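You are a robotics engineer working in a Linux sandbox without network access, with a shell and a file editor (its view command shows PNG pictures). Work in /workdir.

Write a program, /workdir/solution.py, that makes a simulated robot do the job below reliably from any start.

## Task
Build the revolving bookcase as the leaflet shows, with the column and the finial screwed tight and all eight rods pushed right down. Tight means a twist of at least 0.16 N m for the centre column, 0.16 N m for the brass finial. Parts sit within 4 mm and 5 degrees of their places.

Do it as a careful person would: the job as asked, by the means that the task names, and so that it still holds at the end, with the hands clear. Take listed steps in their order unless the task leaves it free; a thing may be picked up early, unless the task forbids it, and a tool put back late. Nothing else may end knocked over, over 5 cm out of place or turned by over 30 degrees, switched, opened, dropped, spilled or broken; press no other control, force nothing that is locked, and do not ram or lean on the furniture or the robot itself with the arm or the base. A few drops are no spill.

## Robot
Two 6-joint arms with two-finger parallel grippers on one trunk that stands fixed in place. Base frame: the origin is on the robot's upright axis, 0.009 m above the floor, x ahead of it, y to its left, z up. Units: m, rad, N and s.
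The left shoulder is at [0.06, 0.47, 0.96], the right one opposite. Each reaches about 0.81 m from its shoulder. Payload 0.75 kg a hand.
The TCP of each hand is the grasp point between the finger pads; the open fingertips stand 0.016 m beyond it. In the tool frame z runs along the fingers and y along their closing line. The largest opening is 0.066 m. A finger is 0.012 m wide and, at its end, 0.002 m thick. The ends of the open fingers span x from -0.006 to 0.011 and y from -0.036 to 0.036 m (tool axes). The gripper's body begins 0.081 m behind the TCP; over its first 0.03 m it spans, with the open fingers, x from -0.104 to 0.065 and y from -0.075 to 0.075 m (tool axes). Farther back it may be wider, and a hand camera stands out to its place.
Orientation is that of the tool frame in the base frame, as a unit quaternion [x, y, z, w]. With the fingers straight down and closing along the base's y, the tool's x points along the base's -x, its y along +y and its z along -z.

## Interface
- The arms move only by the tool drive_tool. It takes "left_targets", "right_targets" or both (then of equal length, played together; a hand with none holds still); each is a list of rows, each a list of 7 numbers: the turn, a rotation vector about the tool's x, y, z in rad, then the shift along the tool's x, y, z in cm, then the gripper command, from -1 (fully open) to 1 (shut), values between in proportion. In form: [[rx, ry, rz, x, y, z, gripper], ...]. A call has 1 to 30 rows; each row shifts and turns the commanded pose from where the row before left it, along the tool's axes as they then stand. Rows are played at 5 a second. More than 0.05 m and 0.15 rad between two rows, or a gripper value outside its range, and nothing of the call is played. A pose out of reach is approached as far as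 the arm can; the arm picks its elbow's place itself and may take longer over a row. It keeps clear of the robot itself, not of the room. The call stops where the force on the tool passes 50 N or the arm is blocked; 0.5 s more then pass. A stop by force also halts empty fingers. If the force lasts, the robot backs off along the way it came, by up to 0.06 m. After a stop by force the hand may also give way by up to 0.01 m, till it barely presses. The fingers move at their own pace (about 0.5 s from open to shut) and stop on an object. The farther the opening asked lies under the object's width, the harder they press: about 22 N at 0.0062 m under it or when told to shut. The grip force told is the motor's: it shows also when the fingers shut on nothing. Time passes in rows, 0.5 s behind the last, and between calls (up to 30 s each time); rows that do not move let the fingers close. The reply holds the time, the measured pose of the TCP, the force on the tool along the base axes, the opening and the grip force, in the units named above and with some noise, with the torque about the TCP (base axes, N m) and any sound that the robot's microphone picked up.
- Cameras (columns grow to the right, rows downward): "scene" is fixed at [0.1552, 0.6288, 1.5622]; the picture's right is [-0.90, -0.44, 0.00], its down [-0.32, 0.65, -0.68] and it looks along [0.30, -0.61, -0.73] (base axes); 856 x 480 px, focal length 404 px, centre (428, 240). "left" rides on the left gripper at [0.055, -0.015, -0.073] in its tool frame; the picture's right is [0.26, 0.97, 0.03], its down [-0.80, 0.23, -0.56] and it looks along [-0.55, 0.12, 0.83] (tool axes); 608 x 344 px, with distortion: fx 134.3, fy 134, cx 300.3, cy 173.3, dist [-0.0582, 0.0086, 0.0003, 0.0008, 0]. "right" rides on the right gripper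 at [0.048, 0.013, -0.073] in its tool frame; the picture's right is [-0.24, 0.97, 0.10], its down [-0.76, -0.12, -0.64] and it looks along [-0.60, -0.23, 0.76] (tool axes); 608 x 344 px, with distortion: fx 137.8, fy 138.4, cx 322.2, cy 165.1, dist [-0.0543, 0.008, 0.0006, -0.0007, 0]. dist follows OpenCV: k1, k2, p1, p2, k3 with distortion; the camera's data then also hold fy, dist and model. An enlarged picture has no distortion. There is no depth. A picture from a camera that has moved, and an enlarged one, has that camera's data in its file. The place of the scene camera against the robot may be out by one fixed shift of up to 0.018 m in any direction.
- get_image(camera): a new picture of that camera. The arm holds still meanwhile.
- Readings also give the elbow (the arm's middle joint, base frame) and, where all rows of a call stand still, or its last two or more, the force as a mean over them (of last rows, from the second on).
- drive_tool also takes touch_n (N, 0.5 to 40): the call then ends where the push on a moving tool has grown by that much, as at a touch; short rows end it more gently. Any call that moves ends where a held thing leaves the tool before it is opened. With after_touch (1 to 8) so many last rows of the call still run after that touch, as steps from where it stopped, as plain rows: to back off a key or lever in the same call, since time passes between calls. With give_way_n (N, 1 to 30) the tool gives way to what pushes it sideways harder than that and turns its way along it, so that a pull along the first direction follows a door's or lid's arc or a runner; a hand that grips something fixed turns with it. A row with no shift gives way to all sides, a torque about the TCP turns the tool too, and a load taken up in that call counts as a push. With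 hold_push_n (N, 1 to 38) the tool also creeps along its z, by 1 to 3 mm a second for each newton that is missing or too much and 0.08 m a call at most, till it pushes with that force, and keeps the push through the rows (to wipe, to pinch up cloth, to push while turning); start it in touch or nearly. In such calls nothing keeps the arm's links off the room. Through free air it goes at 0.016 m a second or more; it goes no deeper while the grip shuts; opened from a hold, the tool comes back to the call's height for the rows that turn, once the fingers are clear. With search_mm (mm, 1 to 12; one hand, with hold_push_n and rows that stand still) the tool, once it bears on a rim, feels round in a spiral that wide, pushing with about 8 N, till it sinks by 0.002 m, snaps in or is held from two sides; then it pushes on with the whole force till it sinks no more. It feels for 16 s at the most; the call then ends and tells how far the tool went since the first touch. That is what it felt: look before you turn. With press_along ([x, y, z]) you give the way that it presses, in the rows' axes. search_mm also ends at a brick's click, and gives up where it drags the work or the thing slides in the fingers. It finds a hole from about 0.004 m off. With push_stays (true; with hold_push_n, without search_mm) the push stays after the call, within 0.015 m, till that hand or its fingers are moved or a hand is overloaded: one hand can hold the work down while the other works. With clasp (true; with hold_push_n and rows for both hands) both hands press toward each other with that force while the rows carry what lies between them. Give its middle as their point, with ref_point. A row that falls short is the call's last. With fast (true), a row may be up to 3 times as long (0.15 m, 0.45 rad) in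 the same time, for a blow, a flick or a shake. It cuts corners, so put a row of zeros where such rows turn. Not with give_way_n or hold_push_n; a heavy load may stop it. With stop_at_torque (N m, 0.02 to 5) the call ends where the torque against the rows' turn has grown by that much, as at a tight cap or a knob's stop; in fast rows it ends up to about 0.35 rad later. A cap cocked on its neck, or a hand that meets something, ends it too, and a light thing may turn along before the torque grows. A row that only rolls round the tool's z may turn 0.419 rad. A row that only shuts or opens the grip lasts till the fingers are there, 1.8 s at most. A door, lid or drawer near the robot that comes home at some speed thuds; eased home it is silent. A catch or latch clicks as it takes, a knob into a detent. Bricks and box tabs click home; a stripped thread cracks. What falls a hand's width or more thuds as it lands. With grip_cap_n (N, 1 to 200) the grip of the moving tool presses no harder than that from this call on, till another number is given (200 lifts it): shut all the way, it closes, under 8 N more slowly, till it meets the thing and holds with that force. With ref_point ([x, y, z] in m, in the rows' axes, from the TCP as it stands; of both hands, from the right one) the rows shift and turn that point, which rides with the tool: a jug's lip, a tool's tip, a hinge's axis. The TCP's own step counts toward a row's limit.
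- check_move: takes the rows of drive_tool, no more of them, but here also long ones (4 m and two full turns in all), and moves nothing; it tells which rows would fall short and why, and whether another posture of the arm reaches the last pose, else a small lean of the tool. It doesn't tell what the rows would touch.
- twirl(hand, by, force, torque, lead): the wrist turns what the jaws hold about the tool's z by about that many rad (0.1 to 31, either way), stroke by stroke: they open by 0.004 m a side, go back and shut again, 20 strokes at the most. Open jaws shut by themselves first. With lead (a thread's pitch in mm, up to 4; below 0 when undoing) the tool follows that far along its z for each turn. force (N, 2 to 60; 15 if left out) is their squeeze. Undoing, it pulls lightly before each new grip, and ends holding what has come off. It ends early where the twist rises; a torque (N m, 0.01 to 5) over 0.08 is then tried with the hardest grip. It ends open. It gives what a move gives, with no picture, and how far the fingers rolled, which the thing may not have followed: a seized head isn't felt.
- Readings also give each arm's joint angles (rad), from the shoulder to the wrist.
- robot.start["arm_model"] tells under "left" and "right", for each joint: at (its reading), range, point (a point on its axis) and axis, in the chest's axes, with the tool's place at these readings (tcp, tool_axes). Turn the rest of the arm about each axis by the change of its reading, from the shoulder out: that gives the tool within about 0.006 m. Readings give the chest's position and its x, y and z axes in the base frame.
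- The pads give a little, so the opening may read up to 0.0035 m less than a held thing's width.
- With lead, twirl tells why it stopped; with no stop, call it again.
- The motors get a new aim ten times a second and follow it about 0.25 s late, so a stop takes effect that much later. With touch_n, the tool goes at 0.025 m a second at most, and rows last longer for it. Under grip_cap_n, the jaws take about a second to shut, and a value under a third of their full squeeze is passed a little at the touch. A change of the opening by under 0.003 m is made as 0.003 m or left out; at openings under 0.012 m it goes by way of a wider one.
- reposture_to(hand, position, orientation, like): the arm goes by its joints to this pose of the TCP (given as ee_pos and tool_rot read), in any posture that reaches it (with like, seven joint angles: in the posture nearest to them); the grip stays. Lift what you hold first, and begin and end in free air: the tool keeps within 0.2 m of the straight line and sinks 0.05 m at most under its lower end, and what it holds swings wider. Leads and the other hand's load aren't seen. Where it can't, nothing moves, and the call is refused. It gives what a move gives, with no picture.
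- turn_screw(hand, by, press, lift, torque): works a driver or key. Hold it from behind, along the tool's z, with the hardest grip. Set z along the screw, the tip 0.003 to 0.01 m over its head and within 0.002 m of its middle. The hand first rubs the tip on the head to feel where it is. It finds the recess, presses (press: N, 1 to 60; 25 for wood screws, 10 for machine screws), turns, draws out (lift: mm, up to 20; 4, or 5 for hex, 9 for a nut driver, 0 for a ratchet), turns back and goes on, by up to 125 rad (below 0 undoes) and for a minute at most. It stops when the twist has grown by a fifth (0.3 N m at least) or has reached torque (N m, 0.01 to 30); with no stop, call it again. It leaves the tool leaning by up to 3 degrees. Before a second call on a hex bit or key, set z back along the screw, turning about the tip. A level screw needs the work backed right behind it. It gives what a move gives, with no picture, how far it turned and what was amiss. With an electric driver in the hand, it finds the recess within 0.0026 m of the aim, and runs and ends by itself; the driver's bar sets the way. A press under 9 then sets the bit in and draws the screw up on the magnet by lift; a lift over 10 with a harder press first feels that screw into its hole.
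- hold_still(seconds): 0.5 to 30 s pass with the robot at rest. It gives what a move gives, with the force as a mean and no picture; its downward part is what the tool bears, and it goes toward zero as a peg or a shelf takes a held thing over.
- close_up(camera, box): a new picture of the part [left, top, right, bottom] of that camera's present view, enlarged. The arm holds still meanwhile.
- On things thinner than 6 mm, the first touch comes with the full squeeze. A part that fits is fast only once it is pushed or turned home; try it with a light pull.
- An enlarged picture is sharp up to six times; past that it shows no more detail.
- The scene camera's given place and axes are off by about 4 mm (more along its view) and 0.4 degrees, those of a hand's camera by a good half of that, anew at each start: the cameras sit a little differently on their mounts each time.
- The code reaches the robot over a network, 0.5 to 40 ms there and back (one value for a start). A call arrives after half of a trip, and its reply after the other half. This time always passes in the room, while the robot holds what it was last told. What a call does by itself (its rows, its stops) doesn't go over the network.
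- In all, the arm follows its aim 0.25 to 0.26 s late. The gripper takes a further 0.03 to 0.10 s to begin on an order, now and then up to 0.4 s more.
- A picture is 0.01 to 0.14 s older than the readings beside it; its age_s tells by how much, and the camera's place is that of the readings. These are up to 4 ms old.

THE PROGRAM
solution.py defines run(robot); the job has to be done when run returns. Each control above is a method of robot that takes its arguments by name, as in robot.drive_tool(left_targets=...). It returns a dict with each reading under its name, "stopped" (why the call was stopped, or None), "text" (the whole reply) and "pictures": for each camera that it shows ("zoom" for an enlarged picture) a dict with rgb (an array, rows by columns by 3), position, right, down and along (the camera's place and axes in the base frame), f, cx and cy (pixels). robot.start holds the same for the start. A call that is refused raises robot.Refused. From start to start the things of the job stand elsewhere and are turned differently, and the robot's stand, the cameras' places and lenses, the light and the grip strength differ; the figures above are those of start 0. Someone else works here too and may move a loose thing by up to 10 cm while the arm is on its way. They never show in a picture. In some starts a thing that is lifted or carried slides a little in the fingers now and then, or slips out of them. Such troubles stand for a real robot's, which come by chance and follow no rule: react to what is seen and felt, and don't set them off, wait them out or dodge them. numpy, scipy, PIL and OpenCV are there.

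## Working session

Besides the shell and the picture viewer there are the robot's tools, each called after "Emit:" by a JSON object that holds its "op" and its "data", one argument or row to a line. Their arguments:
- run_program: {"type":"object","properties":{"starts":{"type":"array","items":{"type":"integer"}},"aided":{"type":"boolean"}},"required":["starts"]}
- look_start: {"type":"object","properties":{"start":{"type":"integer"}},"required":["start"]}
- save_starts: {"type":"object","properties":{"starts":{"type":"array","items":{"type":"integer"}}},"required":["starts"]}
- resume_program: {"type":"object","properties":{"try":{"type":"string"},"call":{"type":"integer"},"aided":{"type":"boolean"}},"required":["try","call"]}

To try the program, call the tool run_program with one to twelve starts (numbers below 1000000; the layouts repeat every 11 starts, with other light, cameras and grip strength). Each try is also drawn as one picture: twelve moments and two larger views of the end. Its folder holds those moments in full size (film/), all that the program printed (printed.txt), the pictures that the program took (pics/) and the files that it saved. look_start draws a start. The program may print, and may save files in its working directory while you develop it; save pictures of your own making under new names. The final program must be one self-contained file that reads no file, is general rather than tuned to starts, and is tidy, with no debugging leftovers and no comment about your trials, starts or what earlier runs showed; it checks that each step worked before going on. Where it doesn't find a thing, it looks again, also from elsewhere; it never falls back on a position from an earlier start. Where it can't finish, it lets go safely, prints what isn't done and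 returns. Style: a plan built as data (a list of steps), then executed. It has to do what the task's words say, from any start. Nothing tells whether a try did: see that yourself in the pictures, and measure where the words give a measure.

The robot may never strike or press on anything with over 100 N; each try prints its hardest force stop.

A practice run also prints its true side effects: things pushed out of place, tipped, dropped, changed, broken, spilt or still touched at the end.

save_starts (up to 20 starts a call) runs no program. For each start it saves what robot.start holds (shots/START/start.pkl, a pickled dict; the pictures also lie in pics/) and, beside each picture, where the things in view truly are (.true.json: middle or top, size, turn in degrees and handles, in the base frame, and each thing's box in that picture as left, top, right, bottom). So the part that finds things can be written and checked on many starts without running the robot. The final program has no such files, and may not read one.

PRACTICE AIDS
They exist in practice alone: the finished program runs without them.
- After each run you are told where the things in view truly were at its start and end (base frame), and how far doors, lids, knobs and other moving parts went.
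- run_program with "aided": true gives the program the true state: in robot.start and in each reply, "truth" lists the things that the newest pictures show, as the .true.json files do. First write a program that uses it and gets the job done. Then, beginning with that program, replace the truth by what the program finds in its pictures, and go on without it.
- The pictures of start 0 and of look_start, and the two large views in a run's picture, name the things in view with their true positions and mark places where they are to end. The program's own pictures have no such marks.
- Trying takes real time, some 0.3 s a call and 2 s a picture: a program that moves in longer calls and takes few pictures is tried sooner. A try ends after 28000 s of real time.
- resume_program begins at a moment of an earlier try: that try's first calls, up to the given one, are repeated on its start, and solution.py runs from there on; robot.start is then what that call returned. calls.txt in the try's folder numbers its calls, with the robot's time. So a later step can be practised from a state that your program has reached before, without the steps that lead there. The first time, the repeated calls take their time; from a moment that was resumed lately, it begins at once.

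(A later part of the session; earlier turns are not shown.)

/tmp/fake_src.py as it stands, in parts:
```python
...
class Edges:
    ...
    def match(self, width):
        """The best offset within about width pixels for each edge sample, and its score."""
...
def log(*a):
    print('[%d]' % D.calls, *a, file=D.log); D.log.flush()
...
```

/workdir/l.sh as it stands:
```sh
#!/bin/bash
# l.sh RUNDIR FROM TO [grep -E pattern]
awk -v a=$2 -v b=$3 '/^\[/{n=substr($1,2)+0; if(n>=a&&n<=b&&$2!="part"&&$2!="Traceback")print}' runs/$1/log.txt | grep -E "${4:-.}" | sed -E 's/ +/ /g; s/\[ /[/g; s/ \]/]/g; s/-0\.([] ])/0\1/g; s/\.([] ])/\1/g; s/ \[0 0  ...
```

```bash
cd /workdir && ./l.sh 042_start1001 640 830 | grep -v "obs .* shelf" | cut -c1-140
```

```text
[640] STEP 10 partition 3 in its groove t 1080 cpu 62
[640] take partition [562.9 183.4 736.7] left 1.22 dir [0 -9 -100] [3 1.1 143.4]
[643] travel left [561 186.1 930.1] miss [1.5 -.7 2.4] q [-30 49 38 0 89 -129] cpu .0
[644] obs left partition .92 (.74 n103 s1.2) (.92 n101 s1.2) [.1 -1.6 -.2] [0 .1 -.9]
[645] glide left [561.5 184.6 914.9] miss [.1 1.3 -.8] [.2 0 .2] F [1.2 -.3 1.2] w 32.2 
[646] obs left partition .81 (.81 n101 s1.3) [0 -.2 0] [0 .1 .1]
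[647] glide left [561.7 184.4 883.9] miss [-1.2 .2 1.9] [-.5 -.2 -.1] F [-2.8 1.3 .3] w 32.2 
[648] obs left partition .91 (.91 n101 s2.9) [.1 -.1 -.1] [0 0 .2]
[650] trim 2 off [.2 .1 -1.4]
[651] jaws left 7.8 moved [-.5 0 0] F [-1.4 .1 1.6]
[652] ! drive_tool {} ['stopped in row 16 (left hand): the held thing left the tool; the commanded pose is now the measured one']
[652] SETBACK stopped in row 16 (left hand): the held thing left the tool; the commanded pose is now the measured one send <- follow <- glid
[654] jaws left 21.8 moved F [3 -1.4 1.1]
[655] glide left [555 187.5 970.3] miss [-.5 0 1.4] [-.3 -.3 -.2] F [-5.6 3.4 -1.7] w 21.8 
[660] obs left partition .58 (.58 n67 s.5) [-.1 0 -1.1] [.3 -.4 .1]
[661] obs scene partition .01 (.01 n234 s.5)
[662] obs right partition .54 (.55 n161 s5.2)
[664] travel left [447.9 251.2 982.7] miss [1 -1.8 -3.5] q [-33 0 111 11 37 -10] cpu .0
[665] obs left partition .42 (.42 n176 s5.5)
[667] travel left [444.8 333.7 868.2] miss [-.6 1.1 .8] q [6 46 94 -68 99 115] cpu .0
[669] travel right [398.1 61 1063] miss [-1.1 -.3 9.9] q [59 28 60 -11 52 21] cpu .0
[670] obs right partition .52 (.52 n181 s4.0)
[672] travel right [403.9 -366.7 951.4] miss [1.6 -.6 -1.6] q [-15 29 108 68 104 -114] cpu .0
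[673] travel left [473.2 239.4 1013.7] miss [2.3 1.2 4.9] q [-32 9 91 6 58 2] cpu .0
[674] obs left partition .44 (.44 n170 s3.3)
[675] travel left [497.2 356.8 863.9] miss [-2.3 2.2 1.4] q [7 58 67 -65 110 103] cpu .0
[677] travel right [488 94.3 955.6] miss [1.4 1.8 13.1] q [50 46 52 13 36 -19] cpu .0
[678] obs right partition .41 (.41 n157 s2.7)
[680] travel right [407.5 -270.6 1002] miss [-.6 .1 -2.3] q [0 18 105 70 93 -101] cpu .0
[682] travel left [321.2 163.1 1017.2] miss [1.7 .7 1.2] q [-64 3 100 30 72 -84] cpu .0
[690] search partition ('.90', array([565.1, 181.7, 758.9]), -79, 1, .962) ('.89', array([564 , 181.6, 759.9]), -79, 1, .958)
[690] search cpu 18
[691] obs left partition .90 (.90 n101 s.8) [5.5 1 -3.7] [.1 -.6 .4]
[692] obs left partition .90 (.90 n121 s.2) [.2 0 -.2] [0 .1 0]
[693] obs scene partition .54 (.57 n252 s3.1) (.52 n257 s3.0)
[694] obs right partition .54 (.55 n173 s3.0) (.56 n188 s3.0)
[695] travel left [477.8 305.4 1081.6] miss [-.2 -2.7 6.2] q [-16 4 85 -13 71 29] cpu .0
[696] obs left partition .54 (.61 n191 s3.3) (.73 n191 s2.8)
[697] travel left [506.7 340.1 890.3] miss [-.2 1.3 .5] q [5 54 67 -64 108 111] cpu .0
[698] travel right [394.7 53.7 1069.6] miss [1 .1 7.2] q [60 24 65 -12 49 11] cpu .0
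[699] obs right partition .54 (.67 n167 s3.0) (.50 n192 s3.4)
[701] travel right [364 -301.6 975.5] miss [.7 -1.1 -3.1] q [-7 14 124 75 91 -112] cpu .0
[703] travel left [448.1 230.6 1031.8] miss [0 1.1 .3] q [-38 4 95 15 59 -21] cpu .0
[704] obs left partition .54 (.68 n188 s3.0) (.50 n196 s2.9)
[705] travel left [430.9 353.9 852.8] miss [-.8 3.9 .4] q [9 47 98 -68 99 115] cpu .0
[707] travel right [490 55.9 1020.7] miss [0 -1.1 9.4] q [47 38 53 14 44 17] cpu .0
[708] obs right partition .54 (.69 n199 s3.9) (.43 n252 s3.8)
[709] obs left partition .96 (.96 n60 s3.3) [4.9 .2 -24] [-.9 2.7 -.8]
[710] obs left partition .97 (.97 n59 s.2) [-.4 .6 -.2] [0 0 .1]
[711] obs scene partition .87 (.87 n197 s.9) [.2 .2 .1] [0 -.1 0]
[711] gauged partition [583.9 187.5 4.8] tilt 3.7
[711] STEP 10 partition 3 in its groove t 1257 cpu 83
[711] stow partition
[711] take partition [568.6 182.6 735.7] left 5.31 dir [74 26 -62] [-54.4 -3.4 136.3]
[713] travel right [397.3 -355.2 944.7] miss [-.6 -.7 .4] q [-14 30 110 69 103 -120] cpu .0
[715] travel left [564.7 236.9 922] miss [-2 -1.1 2.7] q [-12 27 93 -64 42 -78] cpu .0
[716] obs left partition .90 (.90 n129 s1.3) [.2 -.1 .1] [-.1 0 0]
[717] glide left [564.8 236.9 907.1] miss [-.6 -.6 1.7] [.1 .2 .2] F [.5 0 1.1] w 31.8 
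[718] obs left partition .90 (.90 n144 s1.1) [0 .1 .1]
[719] glide left [564.7 237.1 876.2] miss [.6 .5 .8] [.1 .2 0] F [.7 .3 1.1] w 31.8 
[720] obs left partition .90 (.90 n138 s.6) [-.1 .1 0]
[723] trim 3 off [.2 0 -.1]
[724] jaws left 7.0 moved [-.1 -.4 .3] F [-.1 -.1 -.2]
[725] glide left [564.8 236.8 922.4] miss [2.7 -2.4 8.2] [-.6 -1 -.3] F [-.1 0 -4.8] w 7.0 
[726] obs left partition .96 (.96 n77 s1.7) [4.3 6.8 -1.1] [2.5 -.8 4]
[727] obs scene partition .93 (.93 n41 s1.1) [.2 1.1 -.1] [.4 -.1 -.1]
[728] obs right partition .69 (.69 n169 s1.6) (.71 n169 s.3) [-.4 .9 -.1] [.4 .2 .1]
[729] travel left [575.9 377.2 919.2] miss [.9 1.8 -3.2] q [8 35 81 -60 72 -68] cpu .0
[730] obs left rack .05 (.05 n64 s.1) (.03 n41 s1.0)
[731] obs scene rack hidden (.00 n12 s.0)
[732] obs right rack .07 (.07 n193 s.4) (.37 n184 s3.4)
[735] obs left partition .95 (.95 n108 s1.3) [-.7 .2 -.1] [.1 .2 -.2]
[736] obs scene partition .84 (.53 n73 s1.0) (.84 n78 s2.1) [-.3 -12.6 3.8] [-4.4 -1.1 -4]
[737] obs right partition .92 (.60 n133 s3.6) (.92 n131 s2.4) [.7 15.1 -4.3] [5.4 1 3.8]
[738] glide left [575.3 376.9 910.8] miss [-1.5 1.1 .8] [0 .2 .3] F [-.3 -.1 .5] w 7.0 
[739] glide left [575.3 376.9 902.8] miss [-1.2 .6 .5] [0 .3 .3] F [.2 -.4 .3] w 7.0 
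[740] obs left rack .03 (.03 n70 s.0) (.07 n42 s1.3)
[741] obs scene rack hidden (.00 n0 s.0)
[742] obs right rack .08 (.08 n170 s.8) (.16 n180 s2.0)
[745] obs left partition .86 (.86 n109 s1.3) [-.7 -.6 .3] [-.1 .1 -.1]
[746] obs scene partition .54 (.33 n73 s.6) (.58 n77 s2.1)
[747] obs right partition .98 (.98 n112 s.8) [0 .3 -.3] [.1 0 0]
[750] trim 3 off [2.2 .1 6.1]
[753] sink True {'swinging': True} miss [-.4 .2 1.7] push -1 [0, 0, 0] F [-.5 0 .5]
[755] sink False {} miss [-6.6 2.3 -21.4] push 0 [7, 9] F [-1.7 2.6 9.5]
[757] obs left partition .79 (.51 n104 s1.5) (.79 n105 s.9) [-4.1 4.1 -2] [1.8 1.4 -1.1]
[758] obs scene partition .54 (.35 n79 s.9) (.57 n86 s3.1)
[759] obs right partition .98 (.98 n77 s1.0) [-.2 -1.2 .9] [-.5 .1 .1]
[759] shortfall 18.2
[760] glide left [575.4 377.1 896] miss [0 .1 1.1] [0 -.1 -.2] F [4 .2 -2.3] w 7.0 
[761] obs left rack .08 (.08 n68 s.0) (.08 n45 s1.8)
[762] obs scene rack hidden (.00 n8 s.0)
[763] obs right rack .08 (.08 n171 s.2) (.23 n181 s2.3)
[766] obs left partition .90 (.90 n104 s3.7) [1.8 .3 .3] [.1 -.6 .5]
[767] obs scene partition .30 (.30 n80 s.4) (.55 n83 s2.0)
[768] obs right partition .98 (.98 n81 s1.4) [.3 0 -.3] [.1 -.1 0]
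[768] trim 0 off [2.2 .6 4.7]
[772] sink False {'swinging': True} miss [-1.3 2.6 -3.4] push -2 [-1, 1, 4, 6] F [-3.7 1 6.5]
[774] obs left partition .90 (.90 n103 s3.1) [1.1 1 -.2] [.4 -.3 .4]
[775] obs scene partition .54 (.31 n88 s1.0) (.58 n92 s2.2)
[776] obs right partition .95 (.95 n78 s1.5) [.1 1.1 -.5] [.5 0 0]
[776] shortfall 18.4
[777] glide left [575.8 376.9 896] miss [-1.8 -.4 -1.3] [.2 .2 -.4] F [-3.6 -1.3 -.3] w 7.0 
[778] obs left rack .01 (.01 n68 s.1) (.09 n46 s1.5)
[779] obs scene rack hidden (.00 n11 s.0)
[780] obs right rack .08 (.08 n171 s.2) (.36 n169 s4.4)
[783] obs left partition .86 (.86 n108 s1.8) [.7 .2 .1] [.1 -.2 .3]
[784] obs scene partition .54 (.32 n89 s.5) (.61 n92 s2.1)
[785] obs right partition .96 (.96 n104 s1.2) [.1 .6 -.4] [.3 0 0]
[789] trim 4 off [2.3 0 5.5]
[794] sink False {'swinging': True} miss [-1.6 3.6 -3] push -1 [0, 3, 3, 5, 8] F [-3 1.1 8]
[796] obs left partition .89 (.89 n106 s2.6) [.7 1 -.3] [.5 -.2 .4]
[797] obs scene partition .54 (.36 n96 s.8) (.61 n101 s2.6)
[798] obs right partition .86 (.86 n79 s.8) [.1 .3 0] [.1 0 0]
[798] shortfall 18.6
[801] glide left [576.3 378.2 896] miss [0 -1.9 1.4] [-.2 0 -.3] F [-.1 -.4 -2.6] w 7.0 
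[802] glide left [576.3 378.2 896] miss [.6 0 -1.2] [.1 -.2 0] F [-4.1 -.4 -.3] w 7.0 
[803] obs left rack .01 (.01 n67 s.0) (.32 n75 s1.1)
[804] obs scene rack hidden (.00 n15 s.0) (.00 n15 s.0)
[805] obs right rack .08 (.08 n170 s.1) (.37 n168 s4.4)
[808] obs left partition .86 (.86 n109 s.8) [.3 .5 -.2] [.2 -.1 .1]
[809] obs scene partition .54 (.33 n92 s.7) (.60 n94 s1.9)
[810] obs right partition .91 (.91 n129 s1.1) [0 .7 -.3] [.3 0 0]
[812] trim 2 off [2.6 .1 6.2]
[816] sink False {'swinging': True} miss [-3.5 1.9 -2.7] push -1 [0, 2, 5, 6] F [-3.8 .7 6.8]
[818] obs left partition .82 (.82 n104 s1.1) [-.7 .6 -.2] [.3 .3 .1]
[819] obs scene partition .54 (.38 n99 s.7) (.61 n107 s2.7)
[820] obs right partition .96 (.96 n80 s1.0) [-.1 .8 -.1] [.3 0 0]
[820] shortfall 18.4
[821] glide left [575.1 377.4 895.5] miss [-.5 -.3 1.9] [.1 .1 .3] F [4.3 .3 -2.9] w 7.0 
[822] obs left rack .01 (.01 n66 s.0) (.31 n70 s1.1)
[823] obs scene rack hidden (.00 n17 s.0) (.00 n17 s.0)
[824] obs right rack .07 (.07 n171 s.1) (.20 n168 s3.2)
[827] obs left partition .87 (.87 n105 s.1)
[828] obs scene partition .54 (.34 n96 s.2) (.60 n99 s1.6)
[829] obs right partition .93 (.93 n103 s.8) [.1 .2 .1] [.1 0 0]
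[830] trim 1 off [1.7 .5 4.9]
```

```bash
cd /workdir && ./l.sh 042_start1010 1664 1872 'STEP|SETB|take|press|shortfall|skew|jaws|travel' | cut -c1-130; grep -E "site|foot" runs/042_start1010/log.txt | head -20 | cut -c1-140
```

```text
[1664] STEP 22 finial screwed tight t 2427 cpu 133
[1664] take finial [573.8 479.8 730.8] left .58 dir [0 0 -100] [.7 -.7 19.9]
[1666] travel right [410.8 -230.6 901.8] miss [2.5 -3.1 3.4] q [11 46 85 62 106 -114] cpu .0
[1668] travel left [574.8 479.8 800.7] miss [5 3.1 10.3] q [1 45 72 -2 66 -2] cpu .0
[1675] jaws left 28.6 moved [.1 0 0] F [-5 0 1.1]
[1681] travel left [346.6 32.8 1015] miss [4.2 1.2 6] q [-57 38 42 0 101 -133] cpu .1
[1688] skew -.1
[1708] shortfall -.2
[1709] press [5 .8] moved [.7 -.2 -.4] F [3.7 -3.8 11.8] twist .0
[1710] press [5 .8] moved [-.1 -1 -.3] F [2.1 -4.3 6] twist .0
[1711] press [5 .8] moved [-.6 -.9 -.2] F [.1 -3.1 4.3] twist .02
[1712] press [5 .8] moved [-1.3 -.3 -.4] F [.8 -2.8 10.4] twist .04
[1713] press [5 .8] moved [-1 .5 -.4] F [-1.2 1.8 4.5] twist .04
[1714] press [5 .8] moved [-.1 .8 -.4] F [-4.7 7.2 2.4] twist .03
[1715] press [-6] moved [-.1 0 -.1] F [-1.1 2.5 -13.5] twist .02
[1717] jaws left 54.2 moved [.1 -.1 .3] F [-2 3.3 -2.1]
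[1724] skew .0
[1727] jaws left 28.6 moved [-.3 0 0] F [2.9 -5.3 1.3]
[1728] press [0 .8] moved [.3 -.2 .2] F [2.2 -4.1 -1.5] twist .0
[1729] press [0 .8] moved [.1 -.6 -.6] F [2.1 -4.2 -.2] twist .03
[1730] press [0 .8] moved [-.6 -.7 0] F [1.5 -3.5 -1.6] twist .07
[1731] press [0 .8] moved [-.5 -.3 -.1] F [-1.2 -.7 -3.7] twist .08
[1732] press [0 .8] moved [-.9 .4 -.2] F [-2.6 2.9 -.5] twist .03
[1733] press [0 .8] moved [-.1 .8 -.1] F [0 1.2 .5] twist .05
[1735] jaws left 54.6 moved F [2.6 -3.4 1.4]
[1742] skew .0
[1754] jaws left 28.8 moved [.5 0 .1] F [-2.6 3.1 -.2]
[1755] press [0 .8] moved [.8 -.5 -.4] F [0 -.2 2] twist .09
[1756] press [0 .8] moved [0 -.3 -.1] F [-.6 -.5 -2.3] twist .05
[1757] press [0 .8] moved [-.6 -1 -.1] F [-1.7 .8 -7.7] twist .06
[1758] press [0 .8] moved [-.3 -.5 -.3] F [0 -.7 .5] twist .08
[1759] press [0 .8] moved [-.9 .8 -.2] F [0 -1.2 -.2] twist .07
[1760] press [0 .8] moved [-.3 .7 -.2] F [-.9 .4 -2.8] twist .02
[1762] jaws left 53.8 moved [.1 .1 0] F [.4 -.3 -.6]
[1769] skew .0
[1774] jaws left 28.0 moved [-.8 -.6 .1] F [-3.4 4.2 1.4]
[1775] press [0 .8] moved [.3 -.3 0] F [-3.4 5.3 -5.6] twist .0
[1776] press [0 .8] moved [-.1 -.1 -.1] F [-2.8 3.9 -9.1] twist .02
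[1777] press [0 .8] moved [-.5 -.3 0] F [-2.5 2 -8.4] twist .03
[1778] press [0 .8] moved [-.2 -.2 -.1] F [-3.4 4.2 -9.3] twist .03
[1779] press [0 .8] moved [-.2 0 -.2] F [-2.7 4.8 -8.8] twist .01
[1780] press [0 .8] moved [.1 .1 -.2] F [-3.2 4.2 2.8] twist .05
[1782] jaws left 54.1 moved F [-.8 1.4 -.1]
[1789] skew .0
[1795] jaws left 28.6 moved [-.8 -.1 -.1] F [-1.3 1.9 3.9]
[1796] press [0 .8] moved [.4 -.1 0] F [2.3 -4.7 -3.2] twist .07
[1797] press [0 .8] moved [.4 -.9 -.1] F [-1.4 .9 -6] twist .03
[1798] press [0 .8] moved [-.7 -.5 -.2] F [.8 -4.6 -6.2] twist .0
[1799] press [0 .8] moved [-.6 -.2 -.2] F [.5 -2.4 -2.8] twist .01
[1800] press [0 .8] moved [-.9 -.1 .1] F [-2.1 3.1 -5.4] twist .03
[1801] press [0 .8] moved [-.1 .7 -.1] F [-1.5 1.4 -9] twist .04
[1803] jaws left 53.4 moved [0 -.1 0] F [1 -1.2 -.2]
[1810] skew .0
[1816] jaws left 28.8 moved [0 .4 0] F [3 -4.4 .3]
[1817] press [0 .8] moved [.4 -.3 .1] F [.5 -1.1 -5.4] twist .05
[1818] press [0 .8] moved [.4 -.9 -.2] F [.4 -4 -3.9] twist .03
[1819] press [0 .8] moved [-.2 -1.1 -.2] F [.9 -3.2 .2] twist .03
[1820] press [0 .8] moved [-1 -.2 -.1] F [-.8 -.7 0] twist .03
[1821] press [0 .8] moved [-.8 .5 .1] F [-3.2 4.1 -1.2] twist .06
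[1822] press [0 .8] moved [-.1 .6 0] F [-4.7 7.6 -4.3] twist .05
[1824] jaws left 53.8 moved [.2 -.6 2] F [-.7 .9 -1.5]
[1831] skew -.0
[1835] jaws left 28.2 moved [-.7 -.1 -.2] F [2.2 -3.5 .3]
[1836] press [0 .8] moved [.3 0 .2] F [1.2 -1.1 -.2] twist .03
[1837] press [0 .8] moved [.1 -.9 .2] F [2.5 -5 -3.4] twist .07
[1838] press [0 .8] moved [-.6 -.6 0] F [.3 -1.6 -4.9] twist .05
[1839] press [0 .8] moved [-.5 -.2 -.1] F [.2 -2.4 -1.3] twist .04
[1840] press [0 .8] moved [-.4 .2 -.2] F [-1.9 1.4 1.6] twist .05
[1841] press [0 .8] moved [-.2 .4 .1] F [-2.3 4 -4.8] twist .05
[1843] jaws left 54.1 moved F [-1.3 2.6 -2.7]
[1850] skew -.0
[1856] jaws left 28.6 moved [.2 0 .1] F [.1 0 0]
[1857] press [0 .8] moved [.5 -.1 0] F [1.2 -.1 .6] twist .08
[1858] press [0 .8] moved [-1.7 1 .2] F [-2.9 3.5 0] twist .2
[1859] press [0 .8] moved [8.8 6.9 .6] F [1 9.8 0] twist .31
[1860] SETBACK stopped in row 8 (left hand): the held thing left the tool; the commanded pose is now the measured one send <- pres
[1862] jaws left 22.1 moved [1.3 -.6 .3] F [1.1 -1 .3]
[1867] skew .0
[1871] skew .1
[1871] STEP 22 finial screwed tight t 2810 cpu 142
[1871] SETBACK the finial is out of reach regrip <- screw <- act
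[14]  search foot ('0.93', array([521.4,   7.8, 738.1]), 0, 0, 0.964)
[14]    obs scene foot 0.92 (0.92 n407 s0.6) [ 0.  -0.4 -0.1] [-0. -0. -0.]
[22]    obs left foot 0.86 (0.86 n261 s1.0) [-0.1  0.3 -0.1] [-0.  0.  0.]
[24]    obs foot out of sight
[27]    obs left foot 0.97 (0.97 n283 s2.6) [ 1.2 -4.2 -3.7] [-0.  -0.  -0.1]
[32]    obs left foot 0.99 (0.99 n49 s0.4) [ 0.   0.  -0.1] [0. 0. 0.]
[34]    obs foot out of sight
[38]    obs left foot 0.98 (0.98 n270 s0.7) [ 0.1  0.  -0.2] [0. 0. 0.]
[43]    obs left foot 0.99 (0.99 n56 s0.7) [ 0.  -0.  -0.1] [0. 0. 0.]
[46]    obs left foot 0.82 (0.82 n45 s0.3) [ 0. -0. -0.] [0. 0. 0.]
[49]    obs left foot 0.94 (0.94 n252 s0.8) [-0.2  0.1  0.3] [-0. -0. -0.]
[57]    obs right foot hidden (0.00 n0 s0.0) [0. 0. 0.] [0. 0. 0.]
[60]    obs right foot 0.88 (0.88 n203 s1.3) [-0.4 -0.3 -0.1] [0. 0. 0.]
[63]    obs right foot 0.95 (0.95 n250 s2.0) [-0.7 -1.1  0.2] [0.  0.  0.2]
[69]    obs right foot 0.92 (0.92 n173 s1.9) [-0.  -0.1  0.1] [ 0. -0. -0.]
[72]    obs right foot 0.99 (0.99 n71 s1.3) [-0.4 -0.1  0.3] [-0. -0. -0.]
[75]    obs right foot 0.95 (0.95 n281 s0.8) [-0.1  0.1 -0.2] [0. 0. 0.]
[81]    obs right foot 0.79 (0.79 n148 s1.7) [-0.  -0.  -0.2] [-0. -0. -0.]
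[84]    obs right foot 0.80 (0.80 n96 s1.2) [-0.  -0.  -0.1] [-0. -0. -0.]
[88]    obs right foot 0.96 (0.96 n279 s1.2) [ 0.  -0.  -0.1] [-0. -0. -0.]
```

```bash
cd /workdir && ./l.sh 042_start1005 1718 1742 | cut -c1-130; ./l.sh 042_start1008 975 1000 | cut -c1-130; sed -n 1,128p src/f_scene.py
```

```text
[1718] obs left finial .89 (.89 n162 s.9) [-.1 .1 1] [0 -.1 0]
[1718] examined finial [0 .1 159.5] tilt .3
[1718] STEP 23 everything in its place t 2475 cpu 117
[1719] obs left partition hidden (.00 n0 s.0)
[1720] obs scene partition hidden (.00 n0 s.0)
[1721] obs right partition hidden (.00 n0 s.0)
[1723] travel left [160.7 109.5 933.3] miss [-.6 -2.6 -1.7] q [-103 13 118 66 72 -109] cpu .0
[1724] obs left partition .86 (.86 n93 s.6) [0 -.4 0] [.2 .6 0]
[1724] gauged partition [-44.3 -25.5 8.6] tilt .5
[1725] obs right partition .90 (.90 n101 s.7) [.1 -.1 .1] [-.1 .5 0]
[1725] gauged partition [45 25.9 7.2] tilt .2
[1726] obs left partition .97 (.97 n109 s1.5) [-.2 0 .2] [-.2 -.1 .4]
[1726] gauged partition [26 -44.7 7.2] tilt .1
[1727] obs left partition hidden (.00 n0 s.0)
[1728] obs scene partition .63 (.63 n19 s1.0) (.63 n19 s.9) [.5 -.3 0] [.2 -.1 0]
[1729] obs right partition .49 (.49 n68 s2.0) (.47 n66 s1.6)
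[1731] travel left [422.9 179 1037.7] miss [-2.7 2.3 5] q [-27 20 73 -29 86 58] cpu .0
[1732] obs left partition .99 (.99 n36 s.5) [-.1 0 0] [-.8 .4 0]
[1733] travel left [152.2 242.1 1088.3] miss [2.3 -3.4 -2.7] q [-65 -48 130 -5 56 7] cpu .0
[1734] travel right [406.7 -88.8 1047.3] miss [2.6 .5 4.7] q [36 22 71 33 77 -70] cpu .0
[1735] obs right partition .99 (.99 n85 s1.6) [.4 0 .1] [0 -.2 0]
[1736] travel right [398.7 -251.7 955.2] miss [-.1 -1.2 -2] q [9 35 90 60 107 -108] cpu .0
[1737] travel left [402.1 200.2 1030.5] miss [1.4 3.3 8.4] q [-27 6 96 -29 66 97] cpu .0
[1738] obs left partition .98 (.98 n58 s.3) [0 .1 0]
[1739] travel left [128.1 232.8 1099.6] miss [.6 -2.8 -1.1] q [-92 -44 127 25 63 -3] cpu .0
[1740] travel right [300.2 -153.3 1082.9] miss [3.5 0 -1.7] q [46 -16 110 18 49 -64] cpu .0
[1741] obs right partition hidden (.00 n0 s.0)
[1741] SETBACK the pictures do not show how the partition sits gauge <- straighten <- check_all <- act
[975] travel right [303.4 -296.2 813.9] miss [-.6 1.2 -2] q [20 28 111 22 76 -155] cpu .0
[976] obs right top .82 (.82 n215 s2.4) [0 0 .1]
[977] glide right [303.4 -296.2 799.1] miss [.5 .3 .8] [.1 0 -.1] F [-.1 -.3 1.2] w 66.0 
[978] obs right top .74 (.74 n187 s2.2) (.76 n191 s2.0) [0 0 .1]
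[979] glide right [303.5 -296.2 768.2] miss [-1.6 -.7 -.3] [0 .2 0] F [-2.2 -1.3 1.7] w 66.0 
[980] obs right top .54 (.55 n156 s2.2) (.51 n168 s1.3)
[981] obs scene top 1.00 (1.00 n162 s.5)
[983] trim 2 off [1 .5 .7]
[984] jaws right 38.3 moved [-1 0 -.1] F [1.8 -1.4 5.9]
[985] glide right [303.7 -295.7 814.7] miss [2.1 1.1 4.9] [-.4 .1 -.5] F [1.1 2 -11.2] w 38.4 
[986] obs right top .43 (.43 n127 s4.1) (.54 n149 s2.8)
[987] obs scene top 1.00 (1.00 n180 s5.6) (1.00 n181 s2.0) [3.9 -1.2 -.8] [-3.4 -11.4 0]
[988] obs left top hidden (.00 n0 s.0)
[988] SETBACK no free path travel <- bring <- seat <- stack <- stack_board <- act
[990] obs scene shelf .71 (.71 n397 s.3) (.71 n397 s.2)
[990] obs right shelf .93 (.93 n20 s.4) [0 -.1 0]
[992] glide right [301.5 -296.9 825.3] miss [-.3 .3 -.9] [.4 -.1 .5] F [-.1 .1 -6.5] w 38.4 
[994] obs scene shelf .71 (.71 n396 s.3) (.72 n396 s.2) [0 .1 0]
[994] obs left shelf .96 (.96 n85 s.9) [.2 .1 0] [0 0 .1]
[994] STEP 13 top board on the pin t 1601 cpu 106
[996] travel right [348.2 31.4 1045.8] miss [-.3 -.7 18.5] q [64 16 88 -25 30 27] cpu 7.8
[997] obs right column hidden (.00 n0 s.0)
[998] obs scene column hidden (.00 n0 s.0)
[999] obs left column .13 (.13 n34 s.2)


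# ---------------------------------------------------------------- what is where

WORK_AREA = np.array([[0.19, -0.66], [0.71, 0.58]])
FINE_GRID = np.stack(np.meshgrid(np.arange(0.17, 0.72, 0.004), np.arange(-0.8, 0.8, 0.004), [0]), -1)[:, :, 0]
SLID = spread([12, 12, 0.3], [0, 0, 6])
SYMMETRY = {"shelf": 90, "top": 90, "rack": 180, "stand": 180, "partition": 180}
TUMBLES = {"ring": (30, (25, 90)), "finial": (20, (25, 90, 115)), "column": (12, (45, 70, 90, 110, 135)),
           "rod": (4, (40, 70, 89, 110, 140)), "partition": (10, range(0, 91, 15)),
           "shelf": (10, (10, 20, 30, 45, 60)), "top": (10, (10, 20, 30, 45, 60))}


def stance_of(part, axes):
    """The frame with the given axes at which a part has its middle over the origin and its lowest point level with it."""
    turned = part.twin(pose(axes=axes))
    return pose(-level(turned.ball()[0]) - turned.corners()[:, 2].min() * EZ, axes)


def stances(part, fallen):
    """The ways a part may rest. One that has fallen may also lie or lean: its tumbles are a step of yaw and some tilts."""
    step, tilts = TUMBLES[part.kind] if fallen else (12, [90] * (part.kind == "column"))
    sides = [0, 90] if part.kind == "partition" else [0]
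    yaws = range(0, SYMMETRY.get(part.kind, part.kind != "rod"), 10)
    angles = {*itertools.product(yaws, [0], [0]), *itertools.product(range(0, 360, step), tilts, sides)}
    return [stance_of(part, axes) for axes in Rotation.from_euler("ZXY", sorted(angles), degrees=True).as_matrix()]


def grown(mask, cells):
    return cv2.dilate(mask.astype(np.uint8), cv2.getStructuringElement(cv2.MORPH_ELLIPSE, (2 * cells + 1,) * 2)) > 0


def within(outline):
    """The cells of the fine grid that lie among some points."""
    hull = ConvexHull(outline[:, :2]).equations
    return (FINE_GRID[..., :2] @ hull[:, :2].T + hull[:, 2]).max(-1) < 0


class Scene:
    """The estimate of the arms, the cameras and the parts, and the ways of looking at them."""

    def __init__(self, robot):
        self.robot, self.belief, self.parts = robot, Belief(), []
        self.arms = [Arm(robot, name, self.belief) for name in ("left", "right")]
        picture = robot.start["pictures"]["scene"]
        self.camera = self.belief.add(Camera("scene", picture, picture_frame(picture)), spread(10, 0.4))
        self.table = self.belief.add(Node(pose([0, 0, 0.738])), spread([0, 0, 8], 0))
        self.plinth, self.mapped = Body("plinth"), np.zeros(FINE_GRID.shape[:2], bool)

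    @property
    def height(self):
        return self.table.place[2]

    def other(self, arm):
        return self.arms[arm is self.arms[0]]

    def every(self, kind):
        return [part for part in self.parts if part.kind == kind]

    def the(self, kind):
        return self.every(kind)[0]

    def put(self, part, parent, frame, deviations, about=None):
        part.size = self.belief.size
        self.belief.put(part, parent, frame, deviations, about)
        if part not in self.parts:
            self.parts.append(part)

    def rest(self, part, frame, deviations):
        """Notes that a part rests on the table."""
        corners = part.twin(frame).corners()
        self.put(part, self.table, shifted(frame, (self.height - corners[:, 2].min()) * EZ), deviations, pose(corners.mean(0)))

    def screens(self, camera, *without):
        """All that may stand between a camera and a part."""
        robot = [body for arm in self.arms for body in arm.bodies()[:3 if camera is arm.camera else None]]
        return [part for part in self.parts if part not in without] + robot + [self.plinth]

    def view(self, camera, points, margin=10 * MM):
        """A close-up of some points, or None if they are out of the camera's sight."""
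        box = camera.box(points, margin)
        if box is None:
            return None
        try:
            picture = self.robot.close_up(camera=camera.name, box=box)["pictures"]["zoom"]
        except self.robot.Refused:
            return None
        for arm in self.arms:
            if camera is arm.camera:
                arm.read_pose(picture_frame(picture) @ inverse(arm.mount))
        return View(picture, camera)

    def fit(self, view, part):
        return Fit(view, part, self.screens(view.camera, part), self.belief.sighting(part, view.camera)[1])

    def observe(self, view, part, leeway=None):
        """Updates a part from a view, and returns the share of its edges that were found; None if it is hidden.

        The leeway (node, deviations, frame) tells what may have moved if the part is not where it was."""
        fit, before = view and self.fit(view, part), self.belief.covariance.copy()
        if not fit or fit.count < 14:
            return None
        if leeway and (fit.support < 0.75 or fit.surprise > 5):
            self.belief.loosen(*leeway)
            wider = self.fit(view, part)
            margin = max(0.12, 12 / max(wider.count, 1)) if fit.surprise < 5 else -0.02
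            if wider.count >= 14 and wider.support > max(fit.support + margin, TRUSTED):
                fit = wider
            if not (fit is wider and fit.sound):
                self.belief.covariance = before
        if not fit.sound:
            return min(fit.support, TRUSTED - 0.01) if fit.count >= 30 else None
        self.belief.absorb(fit)
        return fit.support

    def look(self, camera, part, leeway=None):
        doubt = self.belief.doubt(part, camera, part.place)[:3].max()
        return self.observe(self.view(camera, part.corners(), 15 * MM + 2.5 * doubt), part, leeway)

    def tiles(self, camera, area=WORK_AREA):
        """Close-ups that cover an area, each with the middles of the cells that it shows."""
        counts = np.ceil(np.ptp(area, axis=0) / 0.262).astype(int)
        xs, ys = (low + (np.arange(count) + 0.5) * (high - low) / count for low, high, count in zip(*area, counts))
        rows = [np.array([[x, y, self.height] for x in xs]) for y in ys]
        corners = np.array([[x, y, z] for x in (-0.15, 0.15) for y in (-0.22, 0.22) for z in (0, 0.12)])
        views = [(self.view(camera, (cells[:, None] + corners).reshape(-1, 3)), cells) for cells in rows]
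        return [(view, cells) for view, cells in views if view]
```

```bash
cd /workdir && cat > /tmp/tw2.py <<'EOF'
import re,glob,sys
for f in sorted(glob.glob('runs/%s*/log.txt'%sys.argv[1])):
    run=f.split('/')[1];step='';out={}
    for l in open(f):
        l=re.sub(" +"," ",l)
        m=re.match(r'\[(\d+)\] STEP (\d+) (\w+)',l)
        if m: step=m.group(3)
        m=re.match(r'\[(\d+)\] press .* moved \[(.*?)\] F \[(.*?)\] twist (\S+)',l)
        if m and step in('column','finial'):
            mv=[float(x) for x in m.group(2).split()];F=[float(x) for x in m.group(3).split()]
            out.setdefault(step,[]).append((float(m.group(4)),(mv[0]**2+mv[1]**2)**.5,F[2],int(m.group(1))))
    for k,v in out.items():
        i=next((i for i,x in enumerate(v) if x[0]>.145),len(v))
        print(run[9:],k[:3],v[i-1][3],' '.join('%.2f(%d,%d)'%x[:3] for x in v[i-1:]))
EOF
python3 /tmp/tw2.py 042; python3 /tmp/tw2.py 041
```

```text
1000 col 554 0.06(1,-2) 0.45(1,0)
1000 fin 2105 0.04(0,-9) 0.39(0,6)
1001 col 512 0.13(0,-10) 0.34(0,3)
1001 fin 2949 0.14(1,-1) 0.34(1,1)
1002 col 490 0.08(0,0) 0.33(0,0)
1002 fin 1878 0.07(0,-3) 0.58(2,-4)
1003 col 521 0.06(1,0) 0.30(0,0) 0.59(1,0)
1003 fin 2119 0.10(0,0) 0.23(3,0) 0.21(3,-5) 0.09(5,1) 0.53(1,0)
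1004 col 464 0.05(0,-6) 0.19(0,0) 0.53(1,0)
1004 fin 1900 0.05(0,-5) 0.58(0,0)
1005 col 456 0.07(1,-9) 0.44(0,-1)
1005 fin 1708 0.03(0,-9) 0.25(0,-7) 0.29(0,-4)
1006 col 524 0.06(0,1) 0.25(0,0) 0.59(0,0)
1007 col 485 0.03(0,-10) 0.24(1,0) 0.33(0,0)
1007 fin 2080 0.08(0,0) 0.33(0,-9)
1008 col 681 0.05(0,4) 1.25(1,3)
1008 fin 2005 0.06(0,1) 0.76(1,5)
1009 col 516 0.05(1,-1) 0.19(1,0) 0.76(1,0)
1009 fin 1947 0.11(0,-8) 0.22(2,-7) 0.18(6,5) 0.32(4,2)
1010 col 490 0.07(0,-4) 0.29(0,0) 0.36(0,0)
1010 fin 1857 0.08(0,0) 0.20(1,0) 0.31(11,0)
1011 col 613 0.03(0,-2) 0.56(0,6)
1011 fin 2009 0.06(0,0) 0.63(0,6)
406 col 563 0.06(0,-1) 0.25(0,0) 0.66(0,0)
406 fin 1946 0.07(1,0) 0.29(0,-4) 0.57(0,0)
495 col 609 0.12(0,-7) 0.32(1,-4) 0.65(2,-1)
495 fin 1957 0.05(0,-1) 0.30(0,-1) 0.28(3,0) 0.40(2,-2)
496 col 531 0.05(0,-1) 0.63(0,6) 0.71(0,6)
496 fin 2035 0.03(0,2) 0.53(2,3) 0.49(7,0) 0.26(3,-3)
497 col 518 0.07(1,5) 0.29(0,-9) 0.49(0,-2)
497 fin 2072 0.04(0,1) 0.19(0,2) 0.51(0,0)
498 col 592 0.13(0,-9) 0.87(2,-1) 0.58(0,-4)
498 fin 1919 0.01(0,4) 0.25(1,3) 0.83(1,1)
499 col 445 0.05(0,0) 0.35(0,1) 0.31(1,0)
499 fin 1943 0.02(0,-5) 0.24(1,-4) 0.06(3,-1) 0.03(2,-1) 0.09(2,0) 0.23(2,0) 0.30(1,4)
500 col 558 0.06(0,-1) 0.64(0,2) 0.80(0,3)
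500 fin 1988 0.09(1,2) 0.61(1,2) 0.61(0,-2)
501 col 672 0.14(0,-2) 0.37(0,0) 0.32(1,-4)
501 fin 2087 0.01(1,0) 0.31(2,4) 0.37(1,0)
502 col 545 0.02(1,3) 0.81(0,0) 0.81(0,0)
502 fin 2009 0.05(0,-10) 0.21(1,-2) 0.29(3,0) 0.22(5,2)
503 col 528 0.10(1,0) 0.39(3,7) 0.44(2,5)
503 fin 2208 0.02(0,-1) 0.29(2,7) 0.33(0,4)
504 col 568 0.05(0,-4) 0.54(0,-2) 0.30(5,8)
504 fin 1986 0.05(0,-8) 0.32(0,0) 0.10(0,2) 0.18(5,5) 0.28(3,-5) 0.18(1,0) 0.49(2,0) 0.06(1,5) 0.35(2,0) 0.24(1,0)
505 col 512 0.05(0,-1) 0.49(0,-3) 0.45(0,0)
505 fin 2290 0.05(1,6) 0.33(3,0) -0.01(6,0) 0.43(6,1) 0.29(3,1) 0.51(1,0)
```

```bash
cd /workdir && cat src/d_kin.py; sed -n 112,165p src/g_plan.py; cat src/b_tree.py | sed -n 95,199p
```

```text
# ---------------------------------------------------------------- arm kinematics

UPPER_ARM, FOREARM, HAND_LENGTH, ELBOW_BEND = 0.30585, 0.3, 0.1998, 0.196
POINTING_DOWN = np.diag([-1.0, 1.0, -1.0])
TOOL_AT_ZERO = turn(-EY * np.pi / 2) @ POINTING_DOWN
JOINT_RANGE = np.array([[-2.4, -1.2, 0.42, -2.6, 0.3, -2.9], [2.4, 1.17, 2.6, 2.6, 2.14, 2.9]])


def rotations(axis, angles):
    """Rotation matrices about the x, y or z axis (0, 1, 2) for an array of angles."""
    out = np.zeros(np.shape(angles) + (3, 3))
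    i, j = (axis + 1) % 3, (axis + 2) % 3
    out[..., axis, axis] = 1
    out[..., i, i] = out[..., j, j] = np.cos(angles)
    out[..., j, i] = np.sin(angles)
    out[..., i, j] = -np.sin(angles)
    return out


def attitude(towards, lean=0.0, roll=0.0):
    """Tool axes with the fingers pointing down, leaned towards a bearing and then rolled."""
    return rotations(2, towards) @ rotations(1, -np.asarray(lean)) @ POINTING_DOWN @ rotations(2, roll)


class Linkage(Node):
    """An arm's geometry. Its corrections are six joint offsets and a shift and turn of its base."""

    def __init__(self, shoulder):
        super().__init__(np.eye(4))
        self.base, self.zero, self.joints = pose(shoulder), np.zeros(6), np.zeros(6)

    def chain(self, joints):
        """Elbows, joint axes and tool poses for an array of joint readings."""
        q = np.moveaxis(joints + self.zero, -1, 0)
        waist = self.base[:3, :3] @ rotations(2, q[0])
        fore = waist @ rotations(1, q[1] + q[2] - np.pi / 2)
        hand = fore @ rotations(0, q[3]) @ rotations(1, q[4])
        elbow = self.base[:3, 3] + UPPER_ARM * (waist @ rotations(1, q[1] + ELBOW_BEND))[..., 2]
        tool = np.zeros(q.shape[1:] + (4, 4))
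        tool[..., :3, :3] = hand @ rotations(0, q[5]) @ TOOL_AT_ZERO
        tool[..., :3, 3] = elbow + FOREARM * fore[..., 0] + HAND_LENGTH * hand[..., 0]
        tool[..., 3, 3] = 1
        return elbow, np.stack([waist[..., 2], waist[..., 1], waist[..., 1], fore[..., 0], hand[..., 1], hand[..., 0]], -2), tool

    def forward(self, joints):
        return self.chain(joints)[2]

    def solve(self, tool):
        """Joint readings for an array of tool poses; not a number where out of reach."""
        tool = inverse(self.base) @ tool
        x, y, z = np.moveaxis(tool[..., :3, 3] - HAND_LENGTH * tool[..., :3, 2], -1, 0)
        square = x * x + y * y + z * z
        with np.errstate(invalid="ignore"):
            lift = np.arccos((UPPER_ARM ** 2 + square - FOREARM ** 2) / (2 * UPPER_ARM * np.sqrt(square)))
            elbow = np.pi + ELBOW_BEND - np.arccos((UPPER_ARM ** 2 + FOREARM ** 2 - square) / (2 * UPPER_ARM * FOREARM))
        waist, shoulder = np.arctan2(y, x), np.arctan2(np.hypot(x, y), z) - lift - ELBOW_BEND
        fore = rotations(2, waist) @ rotations(1, shoulder + elbow - np.pi / 2)
        m = np.swapaxes(fore, -1, -2) @ tool[..., :3, :3] @ TOOL_AT_ZERO.T
        return np.stack([waist, shoulder, elbow, np.arctan2(m[..., 1, 0], -m[..., 2, 0]),
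                         np.arccos(np.clip(m[..., 0, 0], -1, 1)), np.arctan2(m[..., 0, 1], m[..., 0, 2])], -1) - self.zero

    def jacobian(self, joints, point):
        elbow, axes, tool = self.chain(joints)
        pivots = np.array([self.base[:3, 3]] * 2 + [elbow] + [apply(tool, -HAND_LENGTH * EZ)] * 3)
        return np.vstack([np.cross(axes, point - pivots).T, axes.T])

    def read(self, joints):
        self.joints, self.offset = joints, self.forward(joints)

    def motions(self, point):
        return np.hstack([self.jacobian(self.joints, point), twists(self.base, point)])

    def correct(self, step):
        self.zero = self.zero + step[:6]
        self.base = self.base @ pose(step[6:9], turn(step[9:]))
        self.read(self.joints)
        self.travel(arm, goals[np.argmin(self.hiding(arm, arm.linkage.solve(goals), spots) + 0.03 * np.abs(angles))])

    def hiding(self, arm, joints, spots):
        """The share of the spots that each row of joints hides from the scene camera."""
        points, radii = arm.balls(joints, WIDEST)
        eye = self.scene.camera.place
        along = (points - eye) @ unit(spots - eye).T
        return (((points - eye) ** 2).sum(-1)[..., None] - along ** 2 < (radii[:, None] + 0.01) ** 2).any(1).mean(1)

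    def gaze_poses(self, arm, point, distances, leans, rolls=(-0.6, 0.6)):
        """Random tool poses from which the hand's camera sees a point past the fingers, and their joints."""
        towards = bearing(point - arm.shoulder) + self.random.uniform(-1.1, 1.1, 1500)
        distance, lean, roll = (self.random.uniform(*span, 1500) for span in (distances, leans, rolls))
        axes = attitude(towards, lean, roll)
        goals = pose(point - distance[:, None] * (axes @ arm.gaze) - axes @ arm.mount[:3, 3], axes)
        joints = arm.linkage.solve(goals)
        usable = np.isfinite(awkwardness(joints)) & (np.linalg.norm(goals[:, :2, 3] - arm.shoulder[:2], axis=1) > 0.2)
        return goals[usable], joints[usable]

    def face(self, arm, points, goals, joints, cost, without=(), margin=35 * MM):
        """Goes to the cheapest of the poses that is free and shows the points."""
        screens = [part for part in self.scene.parts if part not in without]
        screens += [self.scene.plinth] + [body for other in self.scene.arms if other is not arm for body in other.bodies()]
        eyes = (goals @ arm.mount)[:, :3, 3]
        blind = [cast_rays(point, unit(eyes - point), screens)[0] < np.linalg.norm(eyes - point, axis=1) for point in points]
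        order = np.argsort(cost + awkwardness(joints) + 6 * np.mean(blind, axis=0))[:150]
        for index in order[self.clearance(arm, joints[order], WIDEST) > margin][:3]:
            try:
                arm.opening = WIDEST
                return self.travel(arm, goals[index], max(25 * MM, 0.7 * margin))
            except Setback as setback:
                if "path" not in str(setback):
                    raise
        raise Setback("no place to look from")

    def inspect(self, arm, part, distances=(0.18, 0.3), leans=(0.1, 0.9), rolls=(-0.6, 0.6), margin=35 * MM):
        goals, joints = self.gaze_poses(arm, part.ball()[0], distances, leans, rolls)
        self.face(arm, part.corners()[::3], goals, joints, self.random.random(len(goals)), [part], margin)

    def watch(self, arm, points, without, berth):
        """Stands back by a berth on the arm's own side, with the points in sight of both its camera and the scene camera."""
        middle = points.mean(0)
        goals, joints = self.gaze_poses(arm, middle, (0.32, 0.56), (0.6, 1.45))
        aside = arm.side * (goals[:, 1, 3] - middle[1])
        around = np.concatenate([points + 0.06 * heading(angle) for angle in (0, 2, 4)])
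        cost = 2 * self.hiding(arm, joints, around) + 40 * np.maximum(berth - aside, 0) + away(goals[:, :3, 3], middle) + 2 * goals[:, 2, 3]
        self.face(arm, points, goals, joints, cost, without, 50 * MM)

    def overlook(self, arm, spot):
        goals, joints = self.gaze_poses(arm, spot, (0.36, 0.46), (0, 0.8))
        self.face(arm, spot[None], goals, joints, -10 * goals[:, 2, 3])
    return points @ np.swapaxes(frames[..., :3, :3], -1, -2) + frames[..., None, :3, 3]


def gaps(points, radii, bodies):
    """The least gap, up to 0.1 m, between each row of spheres and the bodies."""
    out = np.full(points.shape[:2], 0.1)
    radii = np.broadcast_to(radii, out.shape)
    for body in bodies:
        middle, radius = body.ball()
        near = ((points - middle) ** 2).sum(-1) < (radius + radii + 0.06) ** 2
        if near.any():
            out[near] = np.minimum(out[near], body.distance(points[near]) - radii[near])
    return out.min(1)


class Belief:
    """One Kalman filter over the kit's size, the arms' and cameras' calibration and the poses of all parts."""

    def __init__(self):
        self.size, self.nodes = 1.0, []
        self.covariance = np.array([[0.04 ** 2]])

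    def add(self, node, deviations):
        count = len(self.covariance)
        node.slot = slice(count, count + len(deviations))
        self.covariance = np.pad(self.covariance, (0, len(deviations)))
        self.nodes.append(node)
        self.reset(node, deviations)
        return node

    def reset(self, node, deviations):
        self.covariance[node.slot, :] = self.covariance[:, node.slot] = 0
        self.covariance[node.slot, node.slot] = np.diag(np.square(deviations))

    def jacobian(self, node, point):
        out = np.zeros((6, len(self.covariance)))
        while node is not None:
            if node.slot is not None:
                out[:, node.slot] = node.motions(point)
            node = node.parent
        return out

    def loosen(self, node, deviations, about=None):
        """Adds doubt along and about the axes of the given frame."""
        about = node.frame if about is None else about
        root = np.linalg.solve(node.motions(node.place), twists(about, node.place)) * deviations
        self.covariance[node.slot, node.slot] += root @ root.T

    def put(self, node, parent, frame, deviations, about=None):
        """Starts afresh on a node's pose."""
        node.parent, node.offset = parent, inverse(parent.frame) @ frame
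        if node.slot is None:
            self.add(node, np.zeros(6))
        self.reset(node, np.zeros(6))
        self.loosen(node, deviations, about)

    def attach(self, node, parent):
        """Lets a node ride on another parent, keeping all that is known of its pose."""
        frame, point = node.frame, node.place
        change = np.eye(len(self.covariance))
        change[node.slot] = np.linalg.solve(node.motions(point), self.jacobian(node, point) - self.jacobian(parent, point))
        self.covariance = change @ self.covariance @ change.T
        node.parent, node.offset = parent, inverse(parent.frame) @ frame

    def relation(self, node, other, point):
        """Jacobian and covariance of a node's shift at a point, its turn and its growth, against another node."""
        rows = np.vstack([self.jacobian(node, point) - self.jacobian(other, point), np.eye(1, len(self.covariance))])
        return rows, rows @ self.covariance @ rows.T

    def doubt(self, node, other, point):
        return np.sqrt(np.abs(np.diag(self.relation(node, other, point)[1])[:6]))

    def sighting(self, body, camera):
        """As relation, with the error that any one picture of the body has."""
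        rows, covariance = self.relation(body, camera, body.place)
        corners = body.corners()
        middle, length = corners.mean(0), np.ptp(corners, axis=0).max()
        error = 0.15 * MM + 0.2 * MM * norm(middle - camera.place)
        root = np.eye(7)
        root[:6, :6] = twists(pose(middle), body.place)
        root[:3, 6] = body.place - middle
        root = root * np.r_[[error] * 3, [2 * error / length] * 3, 2.5 * error / length]
        return rows, covariance + root @ root.T

    def absorb(self, fit):
        """Takes a fit into account."""
        body, camera = fit.body, fit.view.camera
        seen, done = inverse(fit.view.frame) @ fit.found.frame, 0
        for _ in range(3):
            rows, covariance = self.sighting(body, camera)
            error = np.r_[gap(camera.frame @ seen, body.frame), fit.found.size / body.size - 1]
            gain = self.covariance @ rows.T @ np.linalg.inv(np.eye(7) + fit.information @ covariance)
            step = gain @ (fit.gradient + fit.information @ (error + (rows * done).sum(1)))
            self.correct(step - done)
            done = step
        self.covariance -= gain @ fit.information @ rows @ self.covariance
        self.covariance = (self.covariance + self.covariance.T) / 2
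        fit.view.frame = camera.frame

    def correct(self, step):
        self.size *= 1 + step[0]
        for node in self.nodes:
            node.correct(step[node.slot])
            if isinstance(node, Body):
                node.size = self.size
```

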